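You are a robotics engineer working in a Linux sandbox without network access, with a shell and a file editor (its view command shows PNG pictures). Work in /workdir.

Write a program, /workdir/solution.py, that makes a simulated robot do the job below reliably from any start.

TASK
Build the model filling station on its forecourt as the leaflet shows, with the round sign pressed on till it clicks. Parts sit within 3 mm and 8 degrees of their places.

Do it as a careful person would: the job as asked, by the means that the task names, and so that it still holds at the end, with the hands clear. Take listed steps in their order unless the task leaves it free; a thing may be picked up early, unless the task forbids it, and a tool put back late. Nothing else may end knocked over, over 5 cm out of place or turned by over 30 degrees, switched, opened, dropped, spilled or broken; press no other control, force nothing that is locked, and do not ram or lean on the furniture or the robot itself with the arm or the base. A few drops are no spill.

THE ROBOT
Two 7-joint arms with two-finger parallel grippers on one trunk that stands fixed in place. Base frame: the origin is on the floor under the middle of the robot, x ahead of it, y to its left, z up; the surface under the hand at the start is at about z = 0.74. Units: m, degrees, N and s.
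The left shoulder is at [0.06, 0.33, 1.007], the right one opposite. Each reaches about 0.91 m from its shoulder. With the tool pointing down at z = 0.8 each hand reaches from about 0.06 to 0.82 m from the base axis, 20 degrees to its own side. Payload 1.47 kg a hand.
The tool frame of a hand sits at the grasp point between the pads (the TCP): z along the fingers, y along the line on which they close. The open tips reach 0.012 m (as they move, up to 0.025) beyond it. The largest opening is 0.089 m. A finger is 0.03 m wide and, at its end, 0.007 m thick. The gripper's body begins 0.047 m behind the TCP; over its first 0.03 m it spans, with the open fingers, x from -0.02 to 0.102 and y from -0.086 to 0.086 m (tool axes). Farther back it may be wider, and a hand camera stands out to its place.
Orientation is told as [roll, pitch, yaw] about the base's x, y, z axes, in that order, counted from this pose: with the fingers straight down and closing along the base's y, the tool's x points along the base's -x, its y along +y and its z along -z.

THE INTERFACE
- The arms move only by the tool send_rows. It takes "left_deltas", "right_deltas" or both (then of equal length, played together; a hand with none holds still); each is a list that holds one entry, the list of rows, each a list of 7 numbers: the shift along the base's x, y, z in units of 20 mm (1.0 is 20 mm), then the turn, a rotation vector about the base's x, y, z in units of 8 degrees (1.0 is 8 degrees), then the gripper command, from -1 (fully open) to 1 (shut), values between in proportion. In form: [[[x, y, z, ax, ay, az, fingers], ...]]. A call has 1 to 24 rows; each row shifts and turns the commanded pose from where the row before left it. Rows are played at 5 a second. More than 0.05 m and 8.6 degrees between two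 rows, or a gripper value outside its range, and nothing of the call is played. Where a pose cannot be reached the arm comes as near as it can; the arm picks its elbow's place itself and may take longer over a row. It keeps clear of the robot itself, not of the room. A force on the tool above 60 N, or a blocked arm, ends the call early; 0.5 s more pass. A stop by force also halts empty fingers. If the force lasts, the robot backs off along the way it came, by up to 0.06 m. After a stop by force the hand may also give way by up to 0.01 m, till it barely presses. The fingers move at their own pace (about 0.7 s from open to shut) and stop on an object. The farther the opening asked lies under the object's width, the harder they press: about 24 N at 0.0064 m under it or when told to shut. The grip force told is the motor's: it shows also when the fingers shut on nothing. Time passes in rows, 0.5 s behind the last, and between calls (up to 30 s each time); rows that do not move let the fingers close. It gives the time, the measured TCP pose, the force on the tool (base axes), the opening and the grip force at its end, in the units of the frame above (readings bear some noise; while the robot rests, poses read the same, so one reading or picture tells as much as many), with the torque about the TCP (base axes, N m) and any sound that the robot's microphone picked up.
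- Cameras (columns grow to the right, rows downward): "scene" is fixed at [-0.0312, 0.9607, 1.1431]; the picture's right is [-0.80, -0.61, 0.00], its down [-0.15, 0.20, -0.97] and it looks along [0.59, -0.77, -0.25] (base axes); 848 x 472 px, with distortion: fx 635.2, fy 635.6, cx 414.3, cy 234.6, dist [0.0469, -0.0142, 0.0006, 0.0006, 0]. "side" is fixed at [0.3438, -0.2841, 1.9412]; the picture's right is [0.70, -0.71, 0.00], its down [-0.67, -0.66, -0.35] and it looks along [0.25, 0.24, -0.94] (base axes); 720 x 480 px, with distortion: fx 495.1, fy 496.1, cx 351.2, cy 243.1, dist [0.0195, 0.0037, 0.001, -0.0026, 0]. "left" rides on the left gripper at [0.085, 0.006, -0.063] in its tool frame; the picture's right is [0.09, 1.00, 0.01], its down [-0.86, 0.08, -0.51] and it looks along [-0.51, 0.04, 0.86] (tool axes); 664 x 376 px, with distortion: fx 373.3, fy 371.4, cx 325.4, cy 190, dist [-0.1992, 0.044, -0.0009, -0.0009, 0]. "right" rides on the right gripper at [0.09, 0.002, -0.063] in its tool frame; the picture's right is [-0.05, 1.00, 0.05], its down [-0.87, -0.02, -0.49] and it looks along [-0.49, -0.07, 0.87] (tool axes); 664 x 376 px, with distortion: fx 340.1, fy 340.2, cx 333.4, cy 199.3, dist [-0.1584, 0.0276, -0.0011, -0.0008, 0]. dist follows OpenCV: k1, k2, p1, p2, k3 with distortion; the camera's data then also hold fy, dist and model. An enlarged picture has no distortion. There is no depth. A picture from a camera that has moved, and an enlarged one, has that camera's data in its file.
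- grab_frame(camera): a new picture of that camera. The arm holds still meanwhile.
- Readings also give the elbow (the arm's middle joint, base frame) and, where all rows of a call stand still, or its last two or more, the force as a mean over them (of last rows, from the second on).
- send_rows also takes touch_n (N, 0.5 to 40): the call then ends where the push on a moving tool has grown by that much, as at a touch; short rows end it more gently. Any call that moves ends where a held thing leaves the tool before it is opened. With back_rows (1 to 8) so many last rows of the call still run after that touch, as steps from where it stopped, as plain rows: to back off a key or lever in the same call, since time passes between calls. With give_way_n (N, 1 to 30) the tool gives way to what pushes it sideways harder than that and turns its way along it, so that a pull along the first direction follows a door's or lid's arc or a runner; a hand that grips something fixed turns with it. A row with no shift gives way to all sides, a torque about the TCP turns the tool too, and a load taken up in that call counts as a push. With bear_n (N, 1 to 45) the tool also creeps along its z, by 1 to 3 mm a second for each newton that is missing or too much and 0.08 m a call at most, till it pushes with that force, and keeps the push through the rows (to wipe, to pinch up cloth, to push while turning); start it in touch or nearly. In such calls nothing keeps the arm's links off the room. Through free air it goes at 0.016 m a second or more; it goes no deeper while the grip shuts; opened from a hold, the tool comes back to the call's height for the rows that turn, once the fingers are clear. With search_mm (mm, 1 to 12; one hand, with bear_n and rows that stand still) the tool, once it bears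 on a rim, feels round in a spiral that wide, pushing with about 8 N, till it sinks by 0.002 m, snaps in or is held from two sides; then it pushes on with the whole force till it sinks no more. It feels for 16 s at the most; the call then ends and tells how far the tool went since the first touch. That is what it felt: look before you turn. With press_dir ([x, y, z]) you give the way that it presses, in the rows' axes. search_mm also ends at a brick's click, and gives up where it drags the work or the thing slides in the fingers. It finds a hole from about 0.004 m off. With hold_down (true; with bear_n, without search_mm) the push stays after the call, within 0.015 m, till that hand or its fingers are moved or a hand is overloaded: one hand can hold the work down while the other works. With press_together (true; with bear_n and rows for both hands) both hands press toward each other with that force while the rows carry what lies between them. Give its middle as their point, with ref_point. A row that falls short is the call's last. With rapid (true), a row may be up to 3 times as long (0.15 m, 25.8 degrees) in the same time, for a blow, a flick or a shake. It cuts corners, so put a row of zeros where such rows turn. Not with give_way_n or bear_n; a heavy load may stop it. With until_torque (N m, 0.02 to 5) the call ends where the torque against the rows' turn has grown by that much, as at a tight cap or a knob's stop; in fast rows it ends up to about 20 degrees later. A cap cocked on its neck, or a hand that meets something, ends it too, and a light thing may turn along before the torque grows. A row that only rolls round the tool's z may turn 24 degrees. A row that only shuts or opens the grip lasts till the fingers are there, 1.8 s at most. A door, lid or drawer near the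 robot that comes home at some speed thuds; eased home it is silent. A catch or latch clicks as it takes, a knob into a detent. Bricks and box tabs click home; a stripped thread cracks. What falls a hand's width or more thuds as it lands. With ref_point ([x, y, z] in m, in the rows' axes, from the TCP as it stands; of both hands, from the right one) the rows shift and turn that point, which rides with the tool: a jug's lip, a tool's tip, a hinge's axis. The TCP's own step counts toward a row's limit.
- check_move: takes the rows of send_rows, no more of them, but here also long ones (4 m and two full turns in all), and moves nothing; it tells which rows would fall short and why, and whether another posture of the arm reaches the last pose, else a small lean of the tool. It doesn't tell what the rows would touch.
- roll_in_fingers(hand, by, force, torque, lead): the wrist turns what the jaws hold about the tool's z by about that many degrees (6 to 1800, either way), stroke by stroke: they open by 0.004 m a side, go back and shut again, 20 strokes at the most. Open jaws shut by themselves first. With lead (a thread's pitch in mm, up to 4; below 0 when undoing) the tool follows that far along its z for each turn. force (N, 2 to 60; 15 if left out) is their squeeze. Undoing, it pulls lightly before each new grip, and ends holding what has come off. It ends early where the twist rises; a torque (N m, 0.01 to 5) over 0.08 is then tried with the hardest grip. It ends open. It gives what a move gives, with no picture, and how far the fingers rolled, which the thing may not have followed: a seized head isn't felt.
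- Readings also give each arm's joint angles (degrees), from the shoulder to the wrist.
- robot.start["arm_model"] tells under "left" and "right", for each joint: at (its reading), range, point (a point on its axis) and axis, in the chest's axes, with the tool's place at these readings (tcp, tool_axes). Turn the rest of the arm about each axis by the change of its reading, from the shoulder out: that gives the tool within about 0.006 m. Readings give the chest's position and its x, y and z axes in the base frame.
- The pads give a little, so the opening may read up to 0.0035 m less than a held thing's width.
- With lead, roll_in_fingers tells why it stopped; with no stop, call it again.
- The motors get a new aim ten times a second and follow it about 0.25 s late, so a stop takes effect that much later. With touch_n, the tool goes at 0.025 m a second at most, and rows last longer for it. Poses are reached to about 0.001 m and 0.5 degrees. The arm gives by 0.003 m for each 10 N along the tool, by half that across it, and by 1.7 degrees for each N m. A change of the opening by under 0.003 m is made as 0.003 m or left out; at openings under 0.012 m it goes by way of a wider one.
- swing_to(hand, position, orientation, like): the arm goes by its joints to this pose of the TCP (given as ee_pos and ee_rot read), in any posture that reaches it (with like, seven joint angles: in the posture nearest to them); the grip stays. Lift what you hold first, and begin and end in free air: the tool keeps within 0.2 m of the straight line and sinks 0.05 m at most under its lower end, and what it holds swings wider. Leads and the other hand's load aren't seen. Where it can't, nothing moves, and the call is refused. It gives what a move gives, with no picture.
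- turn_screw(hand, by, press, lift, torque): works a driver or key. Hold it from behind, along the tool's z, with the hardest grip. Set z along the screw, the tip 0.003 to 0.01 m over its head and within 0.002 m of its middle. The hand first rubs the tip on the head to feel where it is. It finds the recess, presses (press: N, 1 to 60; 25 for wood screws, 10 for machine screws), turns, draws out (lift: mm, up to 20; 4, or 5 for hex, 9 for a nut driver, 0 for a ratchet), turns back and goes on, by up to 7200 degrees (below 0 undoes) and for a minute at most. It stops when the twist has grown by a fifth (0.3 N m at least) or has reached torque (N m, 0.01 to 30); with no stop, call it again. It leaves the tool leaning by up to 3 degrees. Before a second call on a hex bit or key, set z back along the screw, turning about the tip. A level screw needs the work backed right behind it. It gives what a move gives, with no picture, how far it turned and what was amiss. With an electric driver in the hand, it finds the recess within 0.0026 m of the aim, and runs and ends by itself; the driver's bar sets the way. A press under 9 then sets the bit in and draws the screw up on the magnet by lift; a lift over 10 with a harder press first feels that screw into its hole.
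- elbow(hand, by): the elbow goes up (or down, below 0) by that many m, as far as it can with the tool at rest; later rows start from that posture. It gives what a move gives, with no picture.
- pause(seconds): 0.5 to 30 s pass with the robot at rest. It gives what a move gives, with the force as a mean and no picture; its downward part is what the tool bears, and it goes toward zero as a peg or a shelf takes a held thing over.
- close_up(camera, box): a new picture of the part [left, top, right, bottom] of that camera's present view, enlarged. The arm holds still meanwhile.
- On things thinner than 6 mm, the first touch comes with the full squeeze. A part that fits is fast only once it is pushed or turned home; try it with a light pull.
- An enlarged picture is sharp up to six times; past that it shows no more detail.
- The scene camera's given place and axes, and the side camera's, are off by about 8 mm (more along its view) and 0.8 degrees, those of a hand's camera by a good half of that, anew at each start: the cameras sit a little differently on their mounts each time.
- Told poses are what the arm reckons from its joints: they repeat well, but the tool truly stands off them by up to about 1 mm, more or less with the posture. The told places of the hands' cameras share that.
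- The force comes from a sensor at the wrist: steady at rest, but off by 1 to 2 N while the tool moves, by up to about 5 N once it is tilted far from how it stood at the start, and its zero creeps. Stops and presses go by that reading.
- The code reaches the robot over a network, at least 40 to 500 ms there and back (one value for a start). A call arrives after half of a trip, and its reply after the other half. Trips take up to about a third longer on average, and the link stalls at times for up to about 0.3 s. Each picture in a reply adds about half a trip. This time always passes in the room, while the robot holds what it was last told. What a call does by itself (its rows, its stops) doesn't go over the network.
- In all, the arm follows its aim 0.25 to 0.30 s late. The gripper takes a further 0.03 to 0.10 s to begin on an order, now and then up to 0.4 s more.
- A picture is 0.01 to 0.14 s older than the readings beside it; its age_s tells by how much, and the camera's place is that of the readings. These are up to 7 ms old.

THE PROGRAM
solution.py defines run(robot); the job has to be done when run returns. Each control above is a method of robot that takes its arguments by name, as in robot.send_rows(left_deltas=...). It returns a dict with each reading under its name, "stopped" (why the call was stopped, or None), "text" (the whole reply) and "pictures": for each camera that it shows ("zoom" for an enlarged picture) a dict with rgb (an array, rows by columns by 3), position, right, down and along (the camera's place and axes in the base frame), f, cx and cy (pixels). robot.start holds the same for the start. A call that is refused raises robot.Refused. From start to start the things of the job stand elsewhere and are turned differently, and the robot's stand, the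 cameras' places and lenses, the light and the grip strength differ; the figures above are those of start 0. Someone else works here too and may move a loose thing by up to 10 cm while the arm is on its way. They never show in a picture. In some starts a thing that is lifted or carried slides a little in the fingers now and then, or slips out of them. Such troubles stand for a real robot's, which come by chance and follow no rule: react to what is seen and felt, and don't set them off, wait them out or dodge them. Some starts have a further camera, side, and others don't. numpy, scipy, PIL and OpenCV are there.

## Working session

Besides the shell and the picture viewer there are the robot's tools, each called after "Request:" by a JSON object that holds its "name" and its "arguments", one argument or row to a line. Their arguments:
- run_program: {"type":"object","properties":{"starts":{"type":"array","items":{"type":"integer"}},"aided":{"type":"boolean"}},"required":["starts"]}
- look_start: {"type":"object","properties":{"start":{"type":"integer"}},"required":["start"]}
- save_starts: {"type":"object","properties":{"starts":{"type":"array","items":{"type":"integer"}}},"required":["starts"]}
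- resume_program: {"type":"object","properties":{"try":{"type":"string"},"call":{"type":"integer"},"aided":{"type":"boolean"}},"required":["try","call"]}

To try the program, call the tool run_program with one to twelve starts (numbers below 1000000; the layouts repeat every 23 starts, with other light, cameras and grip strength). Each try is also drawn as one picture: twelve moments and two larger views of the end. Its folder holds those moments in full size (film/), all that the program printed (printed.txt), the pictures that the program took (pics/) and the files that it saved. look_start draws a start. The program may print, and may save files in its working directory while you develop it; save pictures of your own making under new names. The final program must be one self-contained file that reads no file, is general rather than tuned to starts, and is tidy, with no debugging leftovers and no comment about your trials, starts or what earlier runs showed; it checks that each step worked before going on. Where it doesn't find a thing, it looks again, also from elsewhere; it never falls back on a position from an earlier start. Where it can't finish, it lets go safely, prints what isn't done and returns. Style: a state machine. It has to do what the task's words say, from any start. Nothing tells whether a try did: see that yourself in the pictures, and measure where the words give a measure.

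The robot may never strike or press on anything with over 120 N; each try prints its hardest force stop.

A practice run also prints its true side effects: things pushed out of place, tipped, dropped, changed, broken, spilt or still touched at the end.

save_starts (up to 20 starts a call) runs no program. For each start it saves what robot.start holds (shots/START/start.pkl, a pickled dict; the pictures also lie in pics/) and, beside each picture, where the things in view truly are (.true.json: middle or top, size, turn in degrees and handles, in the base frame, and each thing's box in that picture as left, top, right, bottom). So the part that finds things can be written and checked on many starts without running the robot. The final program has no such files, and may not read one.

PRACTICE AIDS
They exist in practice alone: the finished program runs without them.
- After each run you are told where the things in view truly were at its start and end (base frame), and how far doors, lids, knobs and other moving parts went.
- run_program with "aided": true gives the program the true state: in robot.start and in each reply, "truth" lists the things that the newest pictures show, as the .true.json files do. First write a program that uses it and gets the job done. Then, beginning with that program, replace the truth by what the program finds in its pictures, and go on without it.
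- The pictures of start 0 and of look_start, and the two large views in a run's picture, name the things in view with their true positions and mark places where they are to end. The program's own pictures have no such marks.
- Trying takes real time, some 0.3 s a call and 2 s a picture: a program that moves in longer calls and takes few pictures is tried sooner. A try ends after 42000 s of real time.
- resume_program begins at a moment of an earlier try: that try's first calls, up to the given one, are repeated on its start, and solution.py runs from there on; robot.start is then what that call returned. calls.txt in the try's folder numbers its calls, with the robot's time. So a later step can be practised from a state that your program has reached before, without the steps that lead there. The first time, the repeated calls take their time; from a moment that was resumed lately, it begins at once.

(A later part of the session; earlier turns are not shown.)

```bash
cd /workdir && cat src/g_job.py
```

```text
# ---------------------------------------------------------------------------- the job

MOST_SETBACKS = 20
MOST_TRIES = 9  # at one step of the leaflet
DOWNWARD = [0, 0, -1]
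# How far from its known place the working hand's camera, and the other one, may show the station.
DRIFTS = (1.2, 1.2, 0.4, 0.01, 0.01, 0.3), (2, 2, 1.5, 0.15, 0.15, 0.6)


class Builder:
    """The state machine: each state does one step of the job and returns the next state."""

    def __init__(self, robot):
        self.robot = robot
        self.arms = [Arm(robot, "left"), Arm(robot, "right")]
        self.scene = self.planner = self.plan = None
        self.overview = []
        self.clicked = False
        self.setbacks, self.misses, self.tries = 0, 0, dict.fromkeys(STEPS, 0)

    def run(self):
        state = self.unfold
        while state:
            try:
                state = state()
            except (Trouble, self.robot.Refused) as trouble:
                print(f"{state.__name__}: {trouble}")
                self.setbacks += 1
                fallbacks = {self.give_up: self.finish, self.finish: None}
                state = fallbacks.get(state, self.recover if self.setbacks <= MOST_SETBACKS else self.give_up)
        undone = [step.shape.name for step in STEPS if not self.scene or step not in self.scene.built]
        undone += ["click of the sign"] * (not self.clicked)
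        print("Not done: " + ", ".join(undone) if undone else "The filling station is built.")

    # ---- moving and looking

    def other(self, arm):
        return self.arms[arm is self.arms[0]]

    def nearest(self, point):
        return min(self.arms, key=lambda arm: norm(arm.shoulder - point))

    def surroundings(self, arm):
        if self.scene is None:
            return np.concatenate([[box((200, 2000), 2000, (0, TABLE_HEIGHT + 275))], self.other(arm).boxes])
        return np.concatenate([self.scene.obstacles(), self.scene.clutter, self.scene.floor, self.other(arm).boxes])

    def travel(self, arm, goal):
        arm.drive(arm.route(goal, arm.riding, self.surroundings(arm)))

    def park(self, arm):
        if max(apart(arm.tool, arm.home)) > 10:
            self.travel(arm, arm.home)

    def look(self, arm, points, count, distances, earlier=(), spread=45, twist=0.0, enlarged=False):
        """Up to so many views of the points from different sides."""
        other, views = self.other(arm), []
        withdrawn = pose(rotate(other.tool, origin(HOVER))) @ other.boxes
        obstacles = np.concatenate([self.surroundings(arm), grown(other.boxes, 30), grown(withdrawn, 15)])
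        blockers = np.concatenate([self.scene.obstacles(), other.boxes])
        blockers = blockers[[not inside(points.mean(0)[None], piece[None])[0] for piece in blockers]]
        for _ in range(count):
            cameras = [*earlier, *(view.camera for view in views)]
            route = viewpoint_route(arm, points, distances, obstacles, self.scene.crowded, blockers, cameras, spread, twist)
            if route is not None:
                arm.drive(route)
                views.append(arm.picture(points, enlarged))
        return views

    def look_alone(self, arm, points, count, distances, **options):
        self.park(self.other(arm))
        views = self.look(arm, points, count, distances, **options)
        if len(views) < 2:
            raise Trouble("there is no place to look from")
        return views

    def look_over_station(self):
        """Views of the station, by which it is placed anew and rid of the parts that are not in their places."""
        scene = self.scene
        points = carry(scene.station.place, lattice([-110, 0, 120], [-70, 0, 70], [110]))
        views = self.look_alone(self.nearest(points.mean(0)), points - 70 * Z, 4, (300, 350, 400), spread=60)
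        scene.relocate(views)
        scene.set_built([step for step in scene.built if scene.examine(step, views, NO_BOXES)[0]])
        return views

    # ---- getting to know the scene

    def unfold(self):
        for arm in self.arms:
            arm.move(pose(Z * max(0, origin(arm.home)[2] - origin(arm.tool)[2])) @ arm.tool)
        for arm in self.arms:
            arm.unfold()
        return self.orient

    def orient(self):
        """Finds the forecourt, its board and the leaflet from high above."""
        self.overview = []
        for arm in self.arms:
            self.park(self.other(arm))
            side = np.sign(arm.shoulder[1])
            for at, roll in (((530, 220 * side, 1280), 90 * side - 90), ((600, 130 * side, 1260), -90)):
                at = at + min(self.setbacks, 1) * RANDOM.uniform((-70, -30, 0), (0, 30, 0))
                self.travel(arm, pose(at, roll * Z) @ spin(X, 180) @ inv(arm.mount))
                self.overview.append(arm.picture(np.array([[at[0], at[1], TABLE_HEIGHT]])))
        self.scene = Scene(self.overview)
        return self.calibrate

    def calibrate(self):
        """Works out from views of the forecourt how each hand's camera truly sits, and its white."""
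        station, places = self.scene.station, []
        top = lattice([-140, 0, 140], [-85, 85], [6])
        for arm in self.arms[::-1]:
            views = self.look_alone(arm, carry(station.place, top), 4, (260, 320, 380), spread=55, twist=0.4)
            places.append(calibrated(arm, station, views))
            self.overview += views
        station.place = levelled(stepped(places[0], step_between(*places) / 2))
        self.scene.set_around(self.overview)
        self.planner = Planner(self.arms, self.scene)
        return self.survey

    def survey(self):
        """Looks over the whole board and the table in front of it."""
        scene, views = self.scene, []
        spots = [(-265, 100), (-265, -120), (265, 100), (265, -120)]
        if self.setbacks:
            views = self.look_over_station()
            spots = spots + RANDOM.uniform(-60, 60, (4, 2))
        patches = [carry(scene.station.place, lattice([x - 60, x, x + 60], [y - 60, y, y + 60], [20])) for x, y in spots]
        for points in sorted(patches, key=lambda points: self.nearest(points.mean(0)).side):
            views += self.look_alone(self.nearest(points.mean(0)), points, 3, (260, 320, 380))
        scene.review(views)
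        for alike in KINDS:
            scene.recheck(alike, views)
        if self.setbacks and scene.missing():
            scene.review(views, scene.missing())
        if self.overview:
            scene.map_clutter(views, self.overview)
            self.overview = []
        return self.choose

    # ---- one step of the leaflet

    def choose(self):
        """Has a close look at the next part and its neighbours, and plans how to take it."""
        scene = self.scene
        step = next((step for step in STEPS if step not in scene.built), None)
        if not self.clicked and any(done.clicks for done in scene.built):
            return self.press
        if step is None:
            return self.inspect
        self.tries[step] += 1
        if self.tries[step] > MOST_TRIES:
            return self.give_up
        for looked in (False, True):
            things = [thing for thing in scene.loose if thing.shape is step.shape]
            if not things:
                raise Trouble(f"the {step.shape.name} is not to be seen")
            if not looked:
                points = carry(things[0].place, step.shape.spots[:30, 0] + step.shape.spots[:30, 1])
                scene.review(self.look_alone(self.nearest(things[0].middle), points, 3, (210, 260, 320, 400)), [step.shape])
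        self.plan = self.planner.plan(step)
        return self.approach

    def approach(self):
        """Brings the open hand over the part, and makes sure that it is still there."""
        arm, thing = self.plan.arm, self.plan.thing
        self.park(self.other(arm))
        arm.grip(opened(self.plan.width))
        self.travel(arm, self.plan.take @ HOVER)
        views, others = [arm.picture(thing.middle[None])], self.scene.obstacles(thing)
        if sightings(thing.shape, thing.place, views, others):
            score, place = locate(thing.shape, thing.place, views, (2, 2, 0.3, 0.2, 0.2, 2), others)
            distance, angle = apart(place, thing.place)
            if score < 0.45 * thing.score or distance > 4 or angle > 7:
                return self.choose
            thing.place = place
        return self.take

    def take(self):
        plan, arm, thing = self.plan, self.plan.arm, self.plan.thing
        arm.move(plan.take @ HOVER)
        if not arm.move(plan.take, 4, touch_n=4) and apart(arm.tool, plan.take)[0] > 2.5:
            raise Trouble(f"the hand met something on its way to the {thing.shape.name}")
        arm.settle(plan.take, 0.7)
        arm.grip(0)
        if not -4 < arm.width - plan.width < 8:
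            raise Trouble(f"the {thing.shape.name} is not between the fingers")
        self.scene.loose.remove(thing)
        self.hold(plan.grasp @ leaning(plan.lean / 2, plan.width))
        self.misses = 0
        if not arm.move(LIFT @ arm.tool, 4):
            raise Trouble(arm.stopped)
        return self.bring

    def hold(self, grasp):
        """Notes how the part sits in the fingers, if it is still there."""
        plan = self.plan
        plan.arm.load = NO_BOXES
        if plan.arm.width < 3.5:
            raise Trouble(f"the {plan.thing.shape.name} has slipped out")
        plan.grasp, plan.width = grasp, plan.arm.width
        plan.arm.load = inv(grasp) @ plan.thing.shape.solids

    @property
    def carried(self):
        """The pose of the held part."""
        return self.plan.arm.tool @ inv(self.plan.grasp)

    def offset(self):
        """Where the leading corner of the held part is, counted from where it belongs."""
        step = self.plan.step
        return carry(inv(self.scene.goal(step)) @ self.carried, step.corner)[0] - step.corner

    def tool_at(self, outward, height, lean=1.0):
        """Where the tool is with the held part on its way into its seat."""
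        step = self.plan.step
        return self.scene.goal(step) @ step.entering(outward, height, lean) @ self.plan.grasp

    def bring(self):
        self.park(self.other(self.plan.arm))
        self.travel(self.plan.arm, self.tool_at(10, self.plan.step.depth + WAITING))
        return self.aim

    def second_view(self, earlier):
        """What the free hand sees of the held part and of the station under it."""
        step, helper = self.plan.step, self.other(self.plan.arm)
        part = carry(self.carried, step.shape.spots[:40, 0] + step.shape.spots[:40, 1])
        around = (origin(step.goal) + lattice([-90, 0, 90], [-70, 0, 70], [0])).clip((-150, -95, 6), (150, 95, 6))
        points = np.concatenate([part, carry(self.scene.station.place, around)])
        return self.look(helper, points, 1, (280, 350, 430), [earlier], 70, enlarged=True)

    def register(self, views):
        """Makes the views agree on the station, as the first of them places it."""
        station, others = self.scene.station, np.concatenate([self.plan.arm.boxes, boxes_of(self.scene.loose)])
        found = [locate(station.shape, station.place, [view], slack, others) for view, slack in zip(views, DRIFTS)]
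        if max(score for score, _ in found) < RECOGNISED:
            raise Trouble("the forecourt is not where it was")
        if found[0][0] > SURE:
            station.place = levelled(found[0][1])
        for view, (score, seen) in zip(views[1:], found[1:]):
            if score > RECOGNISED:
                view.told = station.place @ inv(seen) @ view.told
        return station.shape, station.place, DRIFTS[0], others, pose(origin(self.scene.goal(self.plan.step)))

    def find_in_hand(self, views):
        """Where the views show the held part, even if it has slid or turned in the fingers."""
        plan, arm, shape = self.plan, self.plan.arm, self.plan.thing.shape
        others = np.concatenate([self.scene.obstacles(), arm.tool @ arm.hand(arm.width + 2)])
        pads, play = arm.tool @ pose((fingertip(arm.width) - 8) * Z), shape.play + abs(plan.lean) / 2

        def fit(slide, turn):
            slack = (slide, 0.5, slide, play, 1.5 * slide, play)
            score, place = locate(shape, varied(self.carried, np.r_[0, 0, 0, turn * Y], pads), views, slack, others, pads)
            return score * (1 - 0.02 * slide - 0.002 * abs(turn)), place

        found = [fit(1.5, 0), fit(7, 0)]
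        if max(found[0][0], found[1][0]) < SURE:
            found += [fit(7, turn) for turn in range(-75, 76, 15)]
        score, place = max(found, key=lambda pair: pair[0])
        if score < GLIMPSED:
            raise Trouble(f"the {shape.name} is not to be seen in the hand")
        return shape, place, (1, 0.3, 1, play, 1, play), others, pads

    def aim(self):
        """Measures how the part sits in the fingers and where its seat is."""
        plan, arm, scene = self.plan, self.plan.arm, self.scene
        self.hold(plan.grasp)
        views = [arm.picture(origin(scene.goal(plan.step))[None])]
        views += self.second_view(views[0].camera)
        if plan.step in STEPS:
            station, place = reconcile([self.register(views), self.find_in_hand(views)], views)
            scene.station.place = levelled(station)
        else:
            place, = reconcile([self.find_in_hand(views)], views)
        self.hold(inv(place) @ arm.tool)
        distance, angle = apart(place, self.tool_at(10, plan.step.depth + WAITING) @ inv(plan.grasp))
        if distance < 7 and angle < 4:
            return self.lean_in if any(plan.step.lead) else self.lower
        if not self.planner.puts(plan, arm.tool):
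            self.plan = self.planner.aside(plan)
        return self.bring

    def steer(self, outward, height, **options):
        """Brings the held part to this point of its way in, as exactly as the joints allow."""
        arm, tool = self.plan.arm, self.tool_at(outward, height)
        if arm.move(tool, 1.5, 1.5, **options):
            arm.settle(tool, 0.45, carry(inv(self.plan.grasp), self.plan.step.corner))

    def sink(self, height, force, stride=1.0):
        """Lowers the held part to this height over its place, or till it bears with this force."""
        arm = self.plan.arm
        if self.offset()[2] > height:
            arm.move(pose((height - self.offset()[2]) * Z) @ arm.tool, stride, touch_n=force)
        self.hold(self.plan.grasp)

    def lean_in(self):
        """Dips one corner into the socket, slides it home and stands the part up."""
        arm, step = self.plan.arm, self.plan.step
        arm.move(self.tool_at(6, step.depth + 2.5), 4, 2)
        self.steer(-1.4 - 0.5 * self.misses, step.depth + 2.5, touch_n=2.5)
        self.sink(step.depth - 3, 2, 0.7)
        for beyond in (0.8, 1.6, 2.4):
            slide = rotate(self.scene.goal(step), (beyond * step.side - self.offset()) * [1, 1, 0])
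            arm.follow(pose(np.outer(np.minimum(np.arange(1, 14) / 10, 1), slide)) @ arm.tool,
                       bear_n=3, give_way_n=2, press_dir=DOWNWARD)
            if self.offset()[2] < step.depth - 4.5:
                across = rotate(self.scene.goal(step), self.offset().clip(-1, 1) * np.abs(step.side))
                arm.move(pose(across) @ self.tool_at(0, self.offset()[2] + 0.5, lean=0), swing=1.5)
                return self.seat
        return self.missed

    def lower(self):
        self.steer(0, self.plan.step.depth + 3, touch_n=4)
        return self.seat

    def seat(self):
        """Presses the part down, giving way to the sides, till it is at the bottom of its seat."""
        arm, step = self.plan.arm, self.plan.step
        self.sink(-3 if step.depth else -12, 3.5)
        if self.offset()[2] > 1.3 and step.depth:
            arm.follow(np.tile(arm.tool, (8, 1, 1)), bear_n=7, give_way_n=1.5, press_dir=DOWNWARD)
        if self.offset()[2] > (step.depth - 1 if step.clicks else 2.2) and step.depth:
            return self.missed
        return self.let_go

    def missed(self):
        """Draws the part out again, to aim anew or to take it with another grasp."""
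        arm, step = self.plan.arm, self.plan.step
        arm.move(pose(Z * (step.depth + WAITING - self.offset()[2])) @ arm.tool, 3)
        arm.move(self.tool_at(10, step.depth + WAITING), 4, 2)
        self.misses += 1
        if self.misses < 3:
            return self.aim
        self.plan = self.planner.aside(self.plan)
        return self.bring

    def let_go(self):
        arm, thing = self.plan.arm, self.plan.thing
        arm.grip(opened(self.plan.width))
        arm.load = NO_BOXES
        arm.move(arm.tool @ HOVER, 5)
        if self.plan.step in STEPS:
            return self.check
        thing.place = self.scene.goal(self.plan.step)
        self.scene.loose.insert(0, thing)
        return self.choose

    def check(self):
        """Makes sure that the part stands in its place."""
        arm, step, scene, helper = self.plan.arm, self.plan.step, self.scene, self.other(self.plan.arm)
        views = [arm.picture(origin(scene.goal(step))[None])]
        if max(apart(helper.tool, helper.home)) > 10:
            views.append(helper.picture(corners(grown(scene.goal(step) @ step.shape.solids, 45)), True))
        self.register(views)
        placed, seen = scene.examine(step, views, arm.boxes)
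        if step.clicks and seen.score > GLIMPSED:
            placed, self.clicked = True, False
        scene.set_built(scene.built + [step])
        if not placed:
            raise Trouble(f"the {step.shape.name} seems not to be in its place")
        return self.choose

    def press(self):
        """Presses on the top of the sign with shut fingers, ever harder, till it clicks."""
        step = next(step for step in STEPS if step.clicks)
        top = carry(self.scene.goal(step), step.shape.corners[:, 2].max() * Z)[0]
        arm, tool = self.planner.pressing(top)
        self.park(self.other(arm))
        arm.grip(0)
        self.travel(arm, tool)
        arm.settle(tool, 0.6)
        if arm.move(pose(-16 * Z) @ arm.tool, 1.5, touch_n=3):
            raise Trouble("the sign is not on its pole")
        for force in (12, 22, 32, 40, 45):
            arm.follow(np.tile(arm.tool, (8, 1, 1)), bear_n=force, press_dir=DOWNWARD)
            self.clicked = "click" in arm.text
            if self.clicked:
                break
        arm.move(pose(15 * Z) @ tool, 4)
        if not self.clicked:
            raise Trouble("the sign does not click")
        return self.choose

    def inspect(self):
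        """Looks whether every part is still in its place."""
        self.look_over_station()
        return self.finish if len(self.scene.built) == len(STEPS) else self.survey

    def finish(self):
        for arm in self.arms:
            self.withdraw(arm)

    # ---- when something goes wrong

    def withdraw(self, arm):
        """Opens the fingers and goes home, backing out first if the hand is hemmed in."""
        if arm.command == 1:
            arm.grip(opened(arm.width))
        for back in (arm.tool @ HOVER, pose(60 * Z) @ arm.tool @ HOVER):
            if not arm.route(arm.home, arm.riding, self.surroundings(arm)):
                arm.move(back, 5, touch_n=8)
        self.park(arm)

    def recover(self):
        """Gets the hands clear and looks at everything anew; a part that is still held is measured again."""
        if self.planner is None:
            self.scene = None
            return self.orient
        if self.plan and len(self.plan.arm.load):
            self.plan.arm.move(pose(8 * Z) @ self.plan.arm.tool, 3)
            if self.plan.arm.width > 3.5:
                return self.aim
            self.plan.arm.load = NO_BOXES
        for arm in sorted(self.arms, key=lambda arm: -origin(arm.tool)[2]):
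            self.withdraw(arm)
        return self.survey

    def give_up(self):
        """Sets down what is still held."""
        if self.plan and len(self.plan.arm.load):
            with contextlib.suppress(Trouble, self.robot.Refused):
                self.plan = self.planner.aside(self.plan)
                self.bring()
            self.plan.arm.move(pose(-300 * Z) @ self.plan.arm.tool, 3, touch_n=3.5)
        return self.finish


def run(robot):
    Builder(robot).run()
```

```bash
cd /workdir && cat src/a_geometry.py src/d_arm.py
```

```text
"""Builds the model filling station on its forecourt, in the order of the leaflet.

Lengths are in mm and angles in degrees.  A pose is a 4x4 matrix, and a box is the 4x4
matrix that maps the cube [-1, 1]^3 onto it.  Most functions also take stacks of them.
"""
import contextlib
import copy
import itertools
from dataclasses import dataclass, replace

import cv2
import numpy as np
from numpy.linalg import inv, norm
from scipy.spatial.transform import Rotation


class Trouble(Exception):
    """A step did not work out."""


# ---------------------------------------------------------------------------- geometry

X, Y, Z = np.eye(3)
CUBE = np.array(list(itertools.product((-1.0, 1.0), repeat=3)))
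BASE = np.eye(4)
NO_BOXES = np.zeros((0, 4, 4))


def unit(vectors):
    return vectors / np.maximum(norm(vectors, axis=-1, keepdims=True), 1e-9)


def pose(at=(0, 0, 0), turn=(0, 0, 0)):
    """The pose with this position and rotation vector."""
    at, turn = np.broadcast_arrays(np.asarray(at, float), np.asarray(turn, float))
    rotation = Rotation.from_rotvec(np.radians(turn).reshape(-1, 3)).as_matrix()
    result = np.tile(np.eye(4), at.shape[:-1] + (1, 1))
    result[..., :3, :3] = rotation.reshape(at.shape + (3,))
    result[..., :3, 3] = at
    return result


def spin(axis, angles):
    return pose(turn=np.multiply.outer(angles, axis))


def frame(metres, axes):
    """The pose that a reading gives as a position and three axes."""
    return pose(1000 * np.array(metres),
                Rotation.from_matrix(np.transpose(axes)).as_rotvec(degrees=True))


def levelled(place):
    return pose(origin(place), Z * np.degrees(np.arctan2(place[1, 0], place[0, 0])))


def angle_between(a, b):
    return np.degrees(np.arccos(np.clip((a * b).sum(-1), -1, 1)))


def origin(poses):
    return poses[..., :3, 3]


def turn_of(poses):
    turns = Rotation.from_matrix(poses[..., :3, :3].reshape(-1, 3, 3)).as_rotvec(degrees=True)
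    return turns.reshape(poses.shape[:-2] + (3,))


def rotate(poses, vectors):
    return vectors @ np.swapaxes(poses[..., :3, :3], -1, -2)


def carry(poses, points):
    """Where points (n, 3) given in these poses lie outside them."""
    return rotate(poses, np.atleast_2d(points)) + origin(poses)[..., None, :]


def step_between(a, b):
    """Shift and turn, in the outer axes, from pose a to pose b."""
    return np.concatenate([origin(b) - origin(a), turn_of(b @ inv(a))], axis=-1)


def stepped(poses, steps):
    """The poses shifted, and turned about their own origins, in the outer axes."""
    steps = np.asarray(steps, float)
    return pose(origin(poses) + steps[..., :3], steps[..., 3:]) @ pose(-origin(poses)) @ poses


def apart(a, b):
    """Distance and angle between poses."""
    step = step_between(a, b)
    return norm(step[..., :3], axis=-1), norm(step[..., 3:], axis=-1)


def line(a, b, stride=25.0, swing=7.0):
    """Evenly spaced poses from a (left out) to b."""
    distance, angle = apart(a, b)
    count = int(max(distance / stride, angle / swing)) + 1
    return stepped(a, np.outer(np.arange(1, count + 1) / count, step_between(a, b)))


def lattice(xs, ys, zs):
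    return np.stack(np.meshgrid(xs, ys, zs), axis=-1).reshape(-1, 3).astype(float)


def box(x, y, z):
    """The box with these (low, high) bounds; a single number stands for (-it, it)."""
    low, high = np.transpose([bound if np.ndim(bound) else (-bound, bound) for bound in (x, y, z)])
    return pose((low + high) / 2) @ np.diag([*np.abs(high - low) / 2, 1])


def grown(boxes, margin):
    size = norm(boxes[..., :3, :3], axis=-2)
    return boxes * np.concatenate([1 + margin / size, np.ones_like(size[..., :1])], axis=-1)[..., None, :]


def inside(points, boxes):
    """Which of the points lie in one of the boxes."""
    return (np.abs(carry(inv(boxes), points)).max(-1) < 1).any(0)


def corners(boxes):
    return carry(boxes, CUBE).reshape(boxes.shape[:-3] + (-1, 3))


def clearance(bodies, obstacles, most=30.0):
    """Least gap between each body (n, k, 4, 4) and the obstacles (m, 4, 4), by separating axes."""
    result = np.full(len(bodies), most)
    if not len(bodies) or not len(obstacles):
        return result
    size = norm(obstacles[:, :3, :3], axis=1)
    into = inv(obstacles / np.c_[size, np.ones(len(size))][:, None])
    centres = np.einsum("mij,nkj->nkmi", into[:, :3], bodies[..., 3], optimize=True)
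    radius = norm(bodies[..., :3, :3], axis=(-2, -1))
    n, k, m = np.nonzero((np.abs(centres) - size).max(-1) - radius[..., None] < most)
    sides = np.swapaxes(into[m, :3, :3] @ bodies[n, k, :3, :3], 1, 2)
    crossed = np.cross(sides[:, :, None], np.eye(3)).reshape(-1, 9, 3)
    axes = unit(np.concatenate([np.broadcast_to(np.eye(3), sides.shape), sides, crossed], axis=1))
    gaps = (np.abs(axes @ centres[n, k, m, :, None])[..., 0]
            - np.abs(axes @ np.swapaxes(sides, 1, 2)).sum(-1) - (np.abs(axes) @ size[m, :, None])[..., 0])
    np.minimum.at(result, n, np.where(norm(axes, axis=-1) > 0.5, gaps, -np.inf).max(-1))
    return result


def hidden(eye, points, boxes):
    """Which points have one of the boxes between them and the eye."""
    into = inv(boxes)
    begin = carry(into, eye[None])
    along = carry(into, points + unit(eye - points)) - begin + 1e-12
    near, far = (-1 - begin) / along, (1 - begin) / along
    enter, leave = np.minimum(near, far).max(-1), np.maximum(near, far).min(-1)
    return ((enter < leave) & (enter < 1) & (enter > 0)).any(0)


# ---------------------------------------------------------------------------- the arms

DOWN = spin(Y, 180)
WIDE_OPEN = 89.0
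ROOM = 16.0  # kept to everything while an arm swings


def fingertip(width):
    """How far the fingertips reach beyond the TCP at this opening."""
    return np.sqrt(55.0 ** 2 - (width / 2 - 9) ** 2) - 30


def finger_boxes(width):
    """Pad, backing, pivot and outer links of both fingers, in the tool frame."""
    pieces = [(15, (0, 7), (-40, 0)), (8, (7, 14), (-40, -9)), (14, (0, 18), (-55, -40)),
              (8, (16, 34), (-70, -49)), (7, (30, 54 - width / 8), (-86, -60))]
    return np.array([box(x, side * (width / 2 + np.array(out)), fingertip(width) + np.array(back))
                     for side in (-1, 1) for x, out, back in pieces])


class Arm:
    """One arm with its gripper and camera: its kinematics, its readings and its calls."""

    def __init__(self, robot, side):
        self.robot, self.side = robot, side
        start = robot.start
        model = start["arm_model"][side]
        chest = frame(start["chest position"], start["chest axes"])
        self.pivots = carry(chest, 1000 * np.array(model["point"]))
        self.axes = unit(rotate(chest, np.array(model["axis"])))
        self.model_joints = np.array(model["at"])
        self.model_tool = chest @ frame(model["tcp"], model["tool_axes"])
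        self.limits = np.array(model["range"]) + [7, -7]
        self.limits[3, 0], self.limits[5, 0] = 32, 15  # short of a straight elbow or wrist
        self.shoulder = self.pivots[0]
        self.home = pose([330, 1.3 * self.shoulder[1], 1150]) @ spin(X, 180)
        self.command = -1.0
        self.load = NO_BOXES  # what it holds, in the tool frame
        self.read(start)
        self.optics = start["pictures"][side]
        self.told_mount = inv(self.tool) @ camera_pose(self.optics)
        self.correction = BASE  # from the camera's told pose to its true one
        self.gains = np.ones(3)  # for its white balance
        self.shell = np.array([
            box(24, 52, (-80, -46)), box(33, 50, (-125, -80)), box(38, 38, (-160, -125)),
            box(46, 46, (-285, -160)), box((-57, -33), 17, (-119, -80)),
            self.told_mount @ box(16, 16, (-32, 0)),
            pose([58, 0, -105], -35 * Y) @ box(30, 9, 6)])
        forearm = unit(self.pivots[4] - self.pivots[3]) @ self.axes[4] * self.axes[4]
        self.links = [(2, self.link(self.pivots[1], self.pivots[2], 68)),
                      (3, self.link(self.pivots[3], self.pivots[4] - 250 * unit(forearm), 75)),
                      (4, self.link(self.pivots[4] - 250 * unit(forearm), self.pivots[4], 58))]

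    @staticmethod
    def link(a, b, radius):
        along = unit(b - a)
        return (pose((a + b) / 2, unit(np.cross(Z, along)) * np.degrees(np.arccos(along[2])))
                @ box(radius, radius, norm(b - a) / 2 + 0.8 * radius))

    @property
    def mount(self):
        return self.told_mount @ self.correction

    def read(self, reply):
        attitude = Rotation.from_euler("xyz", reply[self.side + "_ee_rot"], degrees=True)
        self.tool = pose(1000 * np.array(reply[self.side + "_ee_pos"]),
                         attitude.as_rotvec(degrees=True)) @ DOWN
        self.joints = np.array(reply[self.side + "_joint angles"])
        self.force = np.array(reply[self.side + "_force"])
        self.width = 1000 * reply[self.side + "_grip_width"]
        self.stopped, self.text = reply["stopped"], reply["text"]

    def chain(self, joints):
        """How far each link (n, 7, 4, 4) has moved from where the model has it."""
        turns = pose(self.pivots, (joints - self.model_joints)[..., None] * self.axes) @ pose(-self.pivots)
        return np.stack(list(itertools.accumulate(np.swapaxes(turns, 0, 1), np.matmul)), axis=1)

    def forward(self, joints):
        return self.chain(joints)[:, -1] @ self.model_tool

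    def solve(self, tools, roll=0.0):
        """Joint angles with the elbow up for tool poses (n, 4, 4), and whether they reach them.

        The last joint stays within half a turn of the given roll.
        """
        wrist = origin(tools) - 250 * tools[:, :3, 2] - self.shoulder
        joints = np.tile([0.0, 15, 0, 85, 0, 70, 0], (len(tools), 1))
        joints[:, 0] = np.degrees(np.arctan2(wrist[:, 1], wrist[:, 0])) * np.sign(self.axes[0, 2])
        weight = np.array([1, 1, 1, 5, 5, 5.0])
        miss = np.full(len(tools), np.inf)
        for _ in range(25):
            busy = np.nonzero(miss > 0.3)[0]
            if not len(busy):
                break
            links = self.chain(joints[busy])
            reached = links[:, -1] @ self.model_tool
            error = step_between(reached, tools[busy]) * weight
            miss[busy] = norm(error, axis=1)
            axes = rotate(links, self.axes[:, None])[:, :, 0]
            levers = origin(reached)[:, None] - carry(links, self.pivots[:, None])[:, :, 0]
            slopes = np.concatenate([np.radians(np.cross(axes, levers)), axes], axis=2) * weight
            slopes[:, 2] = 0
            normal = np.swapaxes(slopes, 1, 2) @ slopes + 0.02 * np.eye(6)
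            change = (slopes @ np.linalg.solve(normal, error[..., None]))[..., 0]
            moved = joints[busy] + np.clip(change, [-25] * 6 + [-180], [25] * 6 + [180])
            joints[busy, :6] = np.clip(moved[:, :6], *self.limits[:6].T)
            joints[busy, 6] = (moved[:, 6] - roll + 180) % 360 - 180 + roll
        most_roll = np.where(joints[:, 5] > 105, 135, self.limits[6, 1])  # else the camera meets the forearm
        return joints, (miss < 1) & (np.abs(joints[:, 6]) < most_roll)

    def hand(self, width):
        return np.concatenate([finger_boxes(width), self.shell])

    def body(self, tools, joints, riding):
        """Boxes (n, k, 4, 4) of the arm's links and of what rides on the tool."""
        links = self.chain(joints)
        arm = np.stack([links[:, index] @ piece for index, piece in self.links], axis=1)
        return np.concatenate([tools[:, None] @ riding, arm], axis=1)

    @property
    def riding(self):
        return np.concatenate([self.hand(self.width), self.load])

    @property
    def boxes(self):
        return self.body(self.tool[None], self.joints[None], self.riding)[0]

    def follow(self, tools, **options):
        """Sends the tool through the poses; tells whether it went without a stop."""
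        tools = np.concatenate([self.tool[None], tools])
        steps = step_between(tools[:-1], tools[1:]) / [20, 20, 20, 8, 8, 8]
        rows = np.c_[steps, np.full(len(steps), self.command)]
        for batch in np.array_split(rows, -(-len(rows) // 24)):
            self.read(self.robot.send_rows(**{self.side + "_deltas": [batch.tolist()]}, **options))
            if self.stopped:
                return False
        return True

    def move(self, tool, stride=25.0, swing=7.0, **options):
        return self.follow(line(self.tool, tool, stride, swing), **options)

    def settle(self, goal, within, point=(0, 0, 0)):
        """Shifts the tool till this point of it is where the goal has it, in spite of sticking joints."""
        for _ in range(4):
            error = (carry(goal, point) - carry(self.tool, point))[0]
            if norm(error) > within:
                self.move(pose(0.8 * error) @ self.tool)

    def grip(self, width):
        self.command = float(np.clip(1 - 2 * width / WIDE_OPEN, -1, 1))
        self.follow(self.tool[None])

    def swing(self, goal):
        """Goes to these joint angles along a straight line in joint space, in short stages."""
        stages = int(np.abs((goal - self.joints) / [1, 1, 1, 1, 1, 1, 2]).max() / 55) + 1
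        for joints in np.linspace(self.joints, goal, stages + 1)[1:]:
            tool = self.forward(joints[None])[0]
            attitude = Rotation.from_matrix((tool @ DOWN)[:3, :3]).as_euler("xyz", degrees=True)
            self.read(self.robot.swing_to(hand=self.side, position=(origin(tool) / 1000).tolist(),
                                          orientation=attitude.tolist(), like=joints.tolist()))
            if self.stopped:
                raise Trouble(self.stopped)

    def unfold(self):
        """Goes home, into the elbow-up posture that all plans assume."""
        goal = self.solve(self.home[None])[0][0]
        for _ in range(4):
            if np.abs(goal - self.joints).max() > 12:
                try:
                    self.swing(goal)
                except self.robot.Refused:
                    self.move(self.tool @ spin(Z, -np.clip(self.joints[6], -60, 60)))

    def drive(self, route):
        if route is None:
            raise Trouble(f"the {self.side} hand has no free way")
        out, across, back = route
        if len(out) > 1 and not self.follow(out):
            raise Trouble(self.stopped)
        for joints in across:
            try:
                self.swing(joints)
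            except self.robot.Refused:
                self.follow(self.path(np.array([self.joints, joints]), 28)[0])
        if len(back) > 1 and not self.follow(back, touch_n=6):
            raise Trouble(self.stopped)
        self.settle(back[-1], 4)
        if max(apart(self.tool, back[-1])) > 5:
            raise Trouble(f"the {self.side} hand fell short")

    def passes(self, tools, riding, obstacles):
        """Whether the tool can go through these neighbouring poses without touching anything."""
        joints, reached = self.solve(tools)
        return (reached.all() and np.ptp(joints[:, 6]) < 90
                and clearance(self.body(tools, joints, riding), obstacles, 5.0).min() > 1.2)

    def path(self, stops, stride):
        """Tool poses and joint angles along straight lines in joint space through the stops."""
        joints = [stops[:1]]
        for a, b in zip(stops, stops[1:]):
            tools = self.forward(np.linspace(a, b, 9))
            distance, angle = apart(tools[:-1], tools[1:])
            count = int(8 * max(distance.max() / stride, angle.max() / 7)) + 1
            joints.append(np.linspace(a, b, count + 1)[1:])
        joints = np.concatenate(joints)
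        return self.forward(joints), joints

    def route(self, goal, riding, obstacles, start=None):
        """A way to the goal clear of the obstacles, or None: poses out, joint angles across, poses in."""
        ends = np.array([self.tool if start is None else start, goal])
        first = self.solve(ends[:1], self.joints[6] if start is None else 0)[0][0]
        (last,), (reached,) = self.solve(ends[1:])
        gaps = clearance(self.body(ends, np.array([first, last]), riding), obstacles)

        def free(stops, easing):
            """Whether the way has room; with easing, it may be as tight as the ends are, near them."""
            tools, joints = self.path(stops, 14)
            distances = norm(origin(tools)[:, None] - origin(ends), axis=-1)
            needed = (gaps - 0.3 * np.abs(gaps) - 0.5 + 0.05 * distances).min(1).clip(max=ROOM) if easing else ROOM
            return (clearance(self.body(tools, joints, riding), obstacles, ROOM + 1) > needed).all()

        def ways_out(end, joints, gap):
            if gap > ROOM:
                yield [joints]
            inward, aside, back = unit((self.shoulder - origin(end)) * [1, 1, 0]), end[:3, 1], -end[:3, 2]
            for direction in (Z, back, Z + 0.5 * inward, 0.7 * (back + aside), 0.7 * (back - aside)):
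                stops = [joints]
                for stop, fine in zip(*self.solve(pose(np.outer([35, 80, 140, 220], direction)) @ end, joints[6])):
                    if not (fine and free([stops[-1], stop], True)):
                        break
                    stops = stops + [stop]
                    if free([stop], False):
                        yield stops

        if not reached:
            return None
        pairs = itertools.product(ways_out(ends[0], first, gaps[0]), ways_out(goal, last, gaps[1]))
        pairs = sorted(pairs, key=lambda pair: len(pair[0] + pair[1]))
        for between, (out, back) in itertools.product(([], list(self.solve(self.home[None])[0])), pairs):
            if free([out[-1], *between, back[-1]], False):
                return self.path(out, 14)[0], [*between, back[-1]], self.path(back[::-1], 14)[0]
        return None

    def picture(self, points, enlarged=False):
        """A view without distortion of these points, enlarged to them or as wide as it goes."""
        height, width = self.optics["rgb"].shape[:2]
        low, high = np.zeros(2), np.array([width, height], float)
        seen = carry(inv(self.tool @ self.told_mount), points)
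        if enlarged:
            rays = np.clip(seen / np.maximum(seen[:, 2:], 10), [-1.3, -0.9, 1], [1.3, 0.9, 1])
            lens = np.array([[self.optics["f"], 0, self.optics["cx"]],
                             [0, self.optics.get("fy", self.optics["f"]), self.optics["cy"]], Z])
            pixels = cv2.projectPoints(rays, 0 * Z, 0 * Z, lens, self.optics.get("dist"))[0][:, 0]
            half = np.clip(np.ptp(pixels, axis=0) / 2, 30, high / 2)
            middle = np.clip((pixels.min(0) + pixels.max(0)) / 2, half, high - half)
            low, high = middle - half, middle + half
        reply = self.robot.close_up(camera=self.side, box=[int(edge) for edge in (*low, *high)])
        return View(reply["pictures"]["zoom"], self, norm(seen.mean(0)))
```

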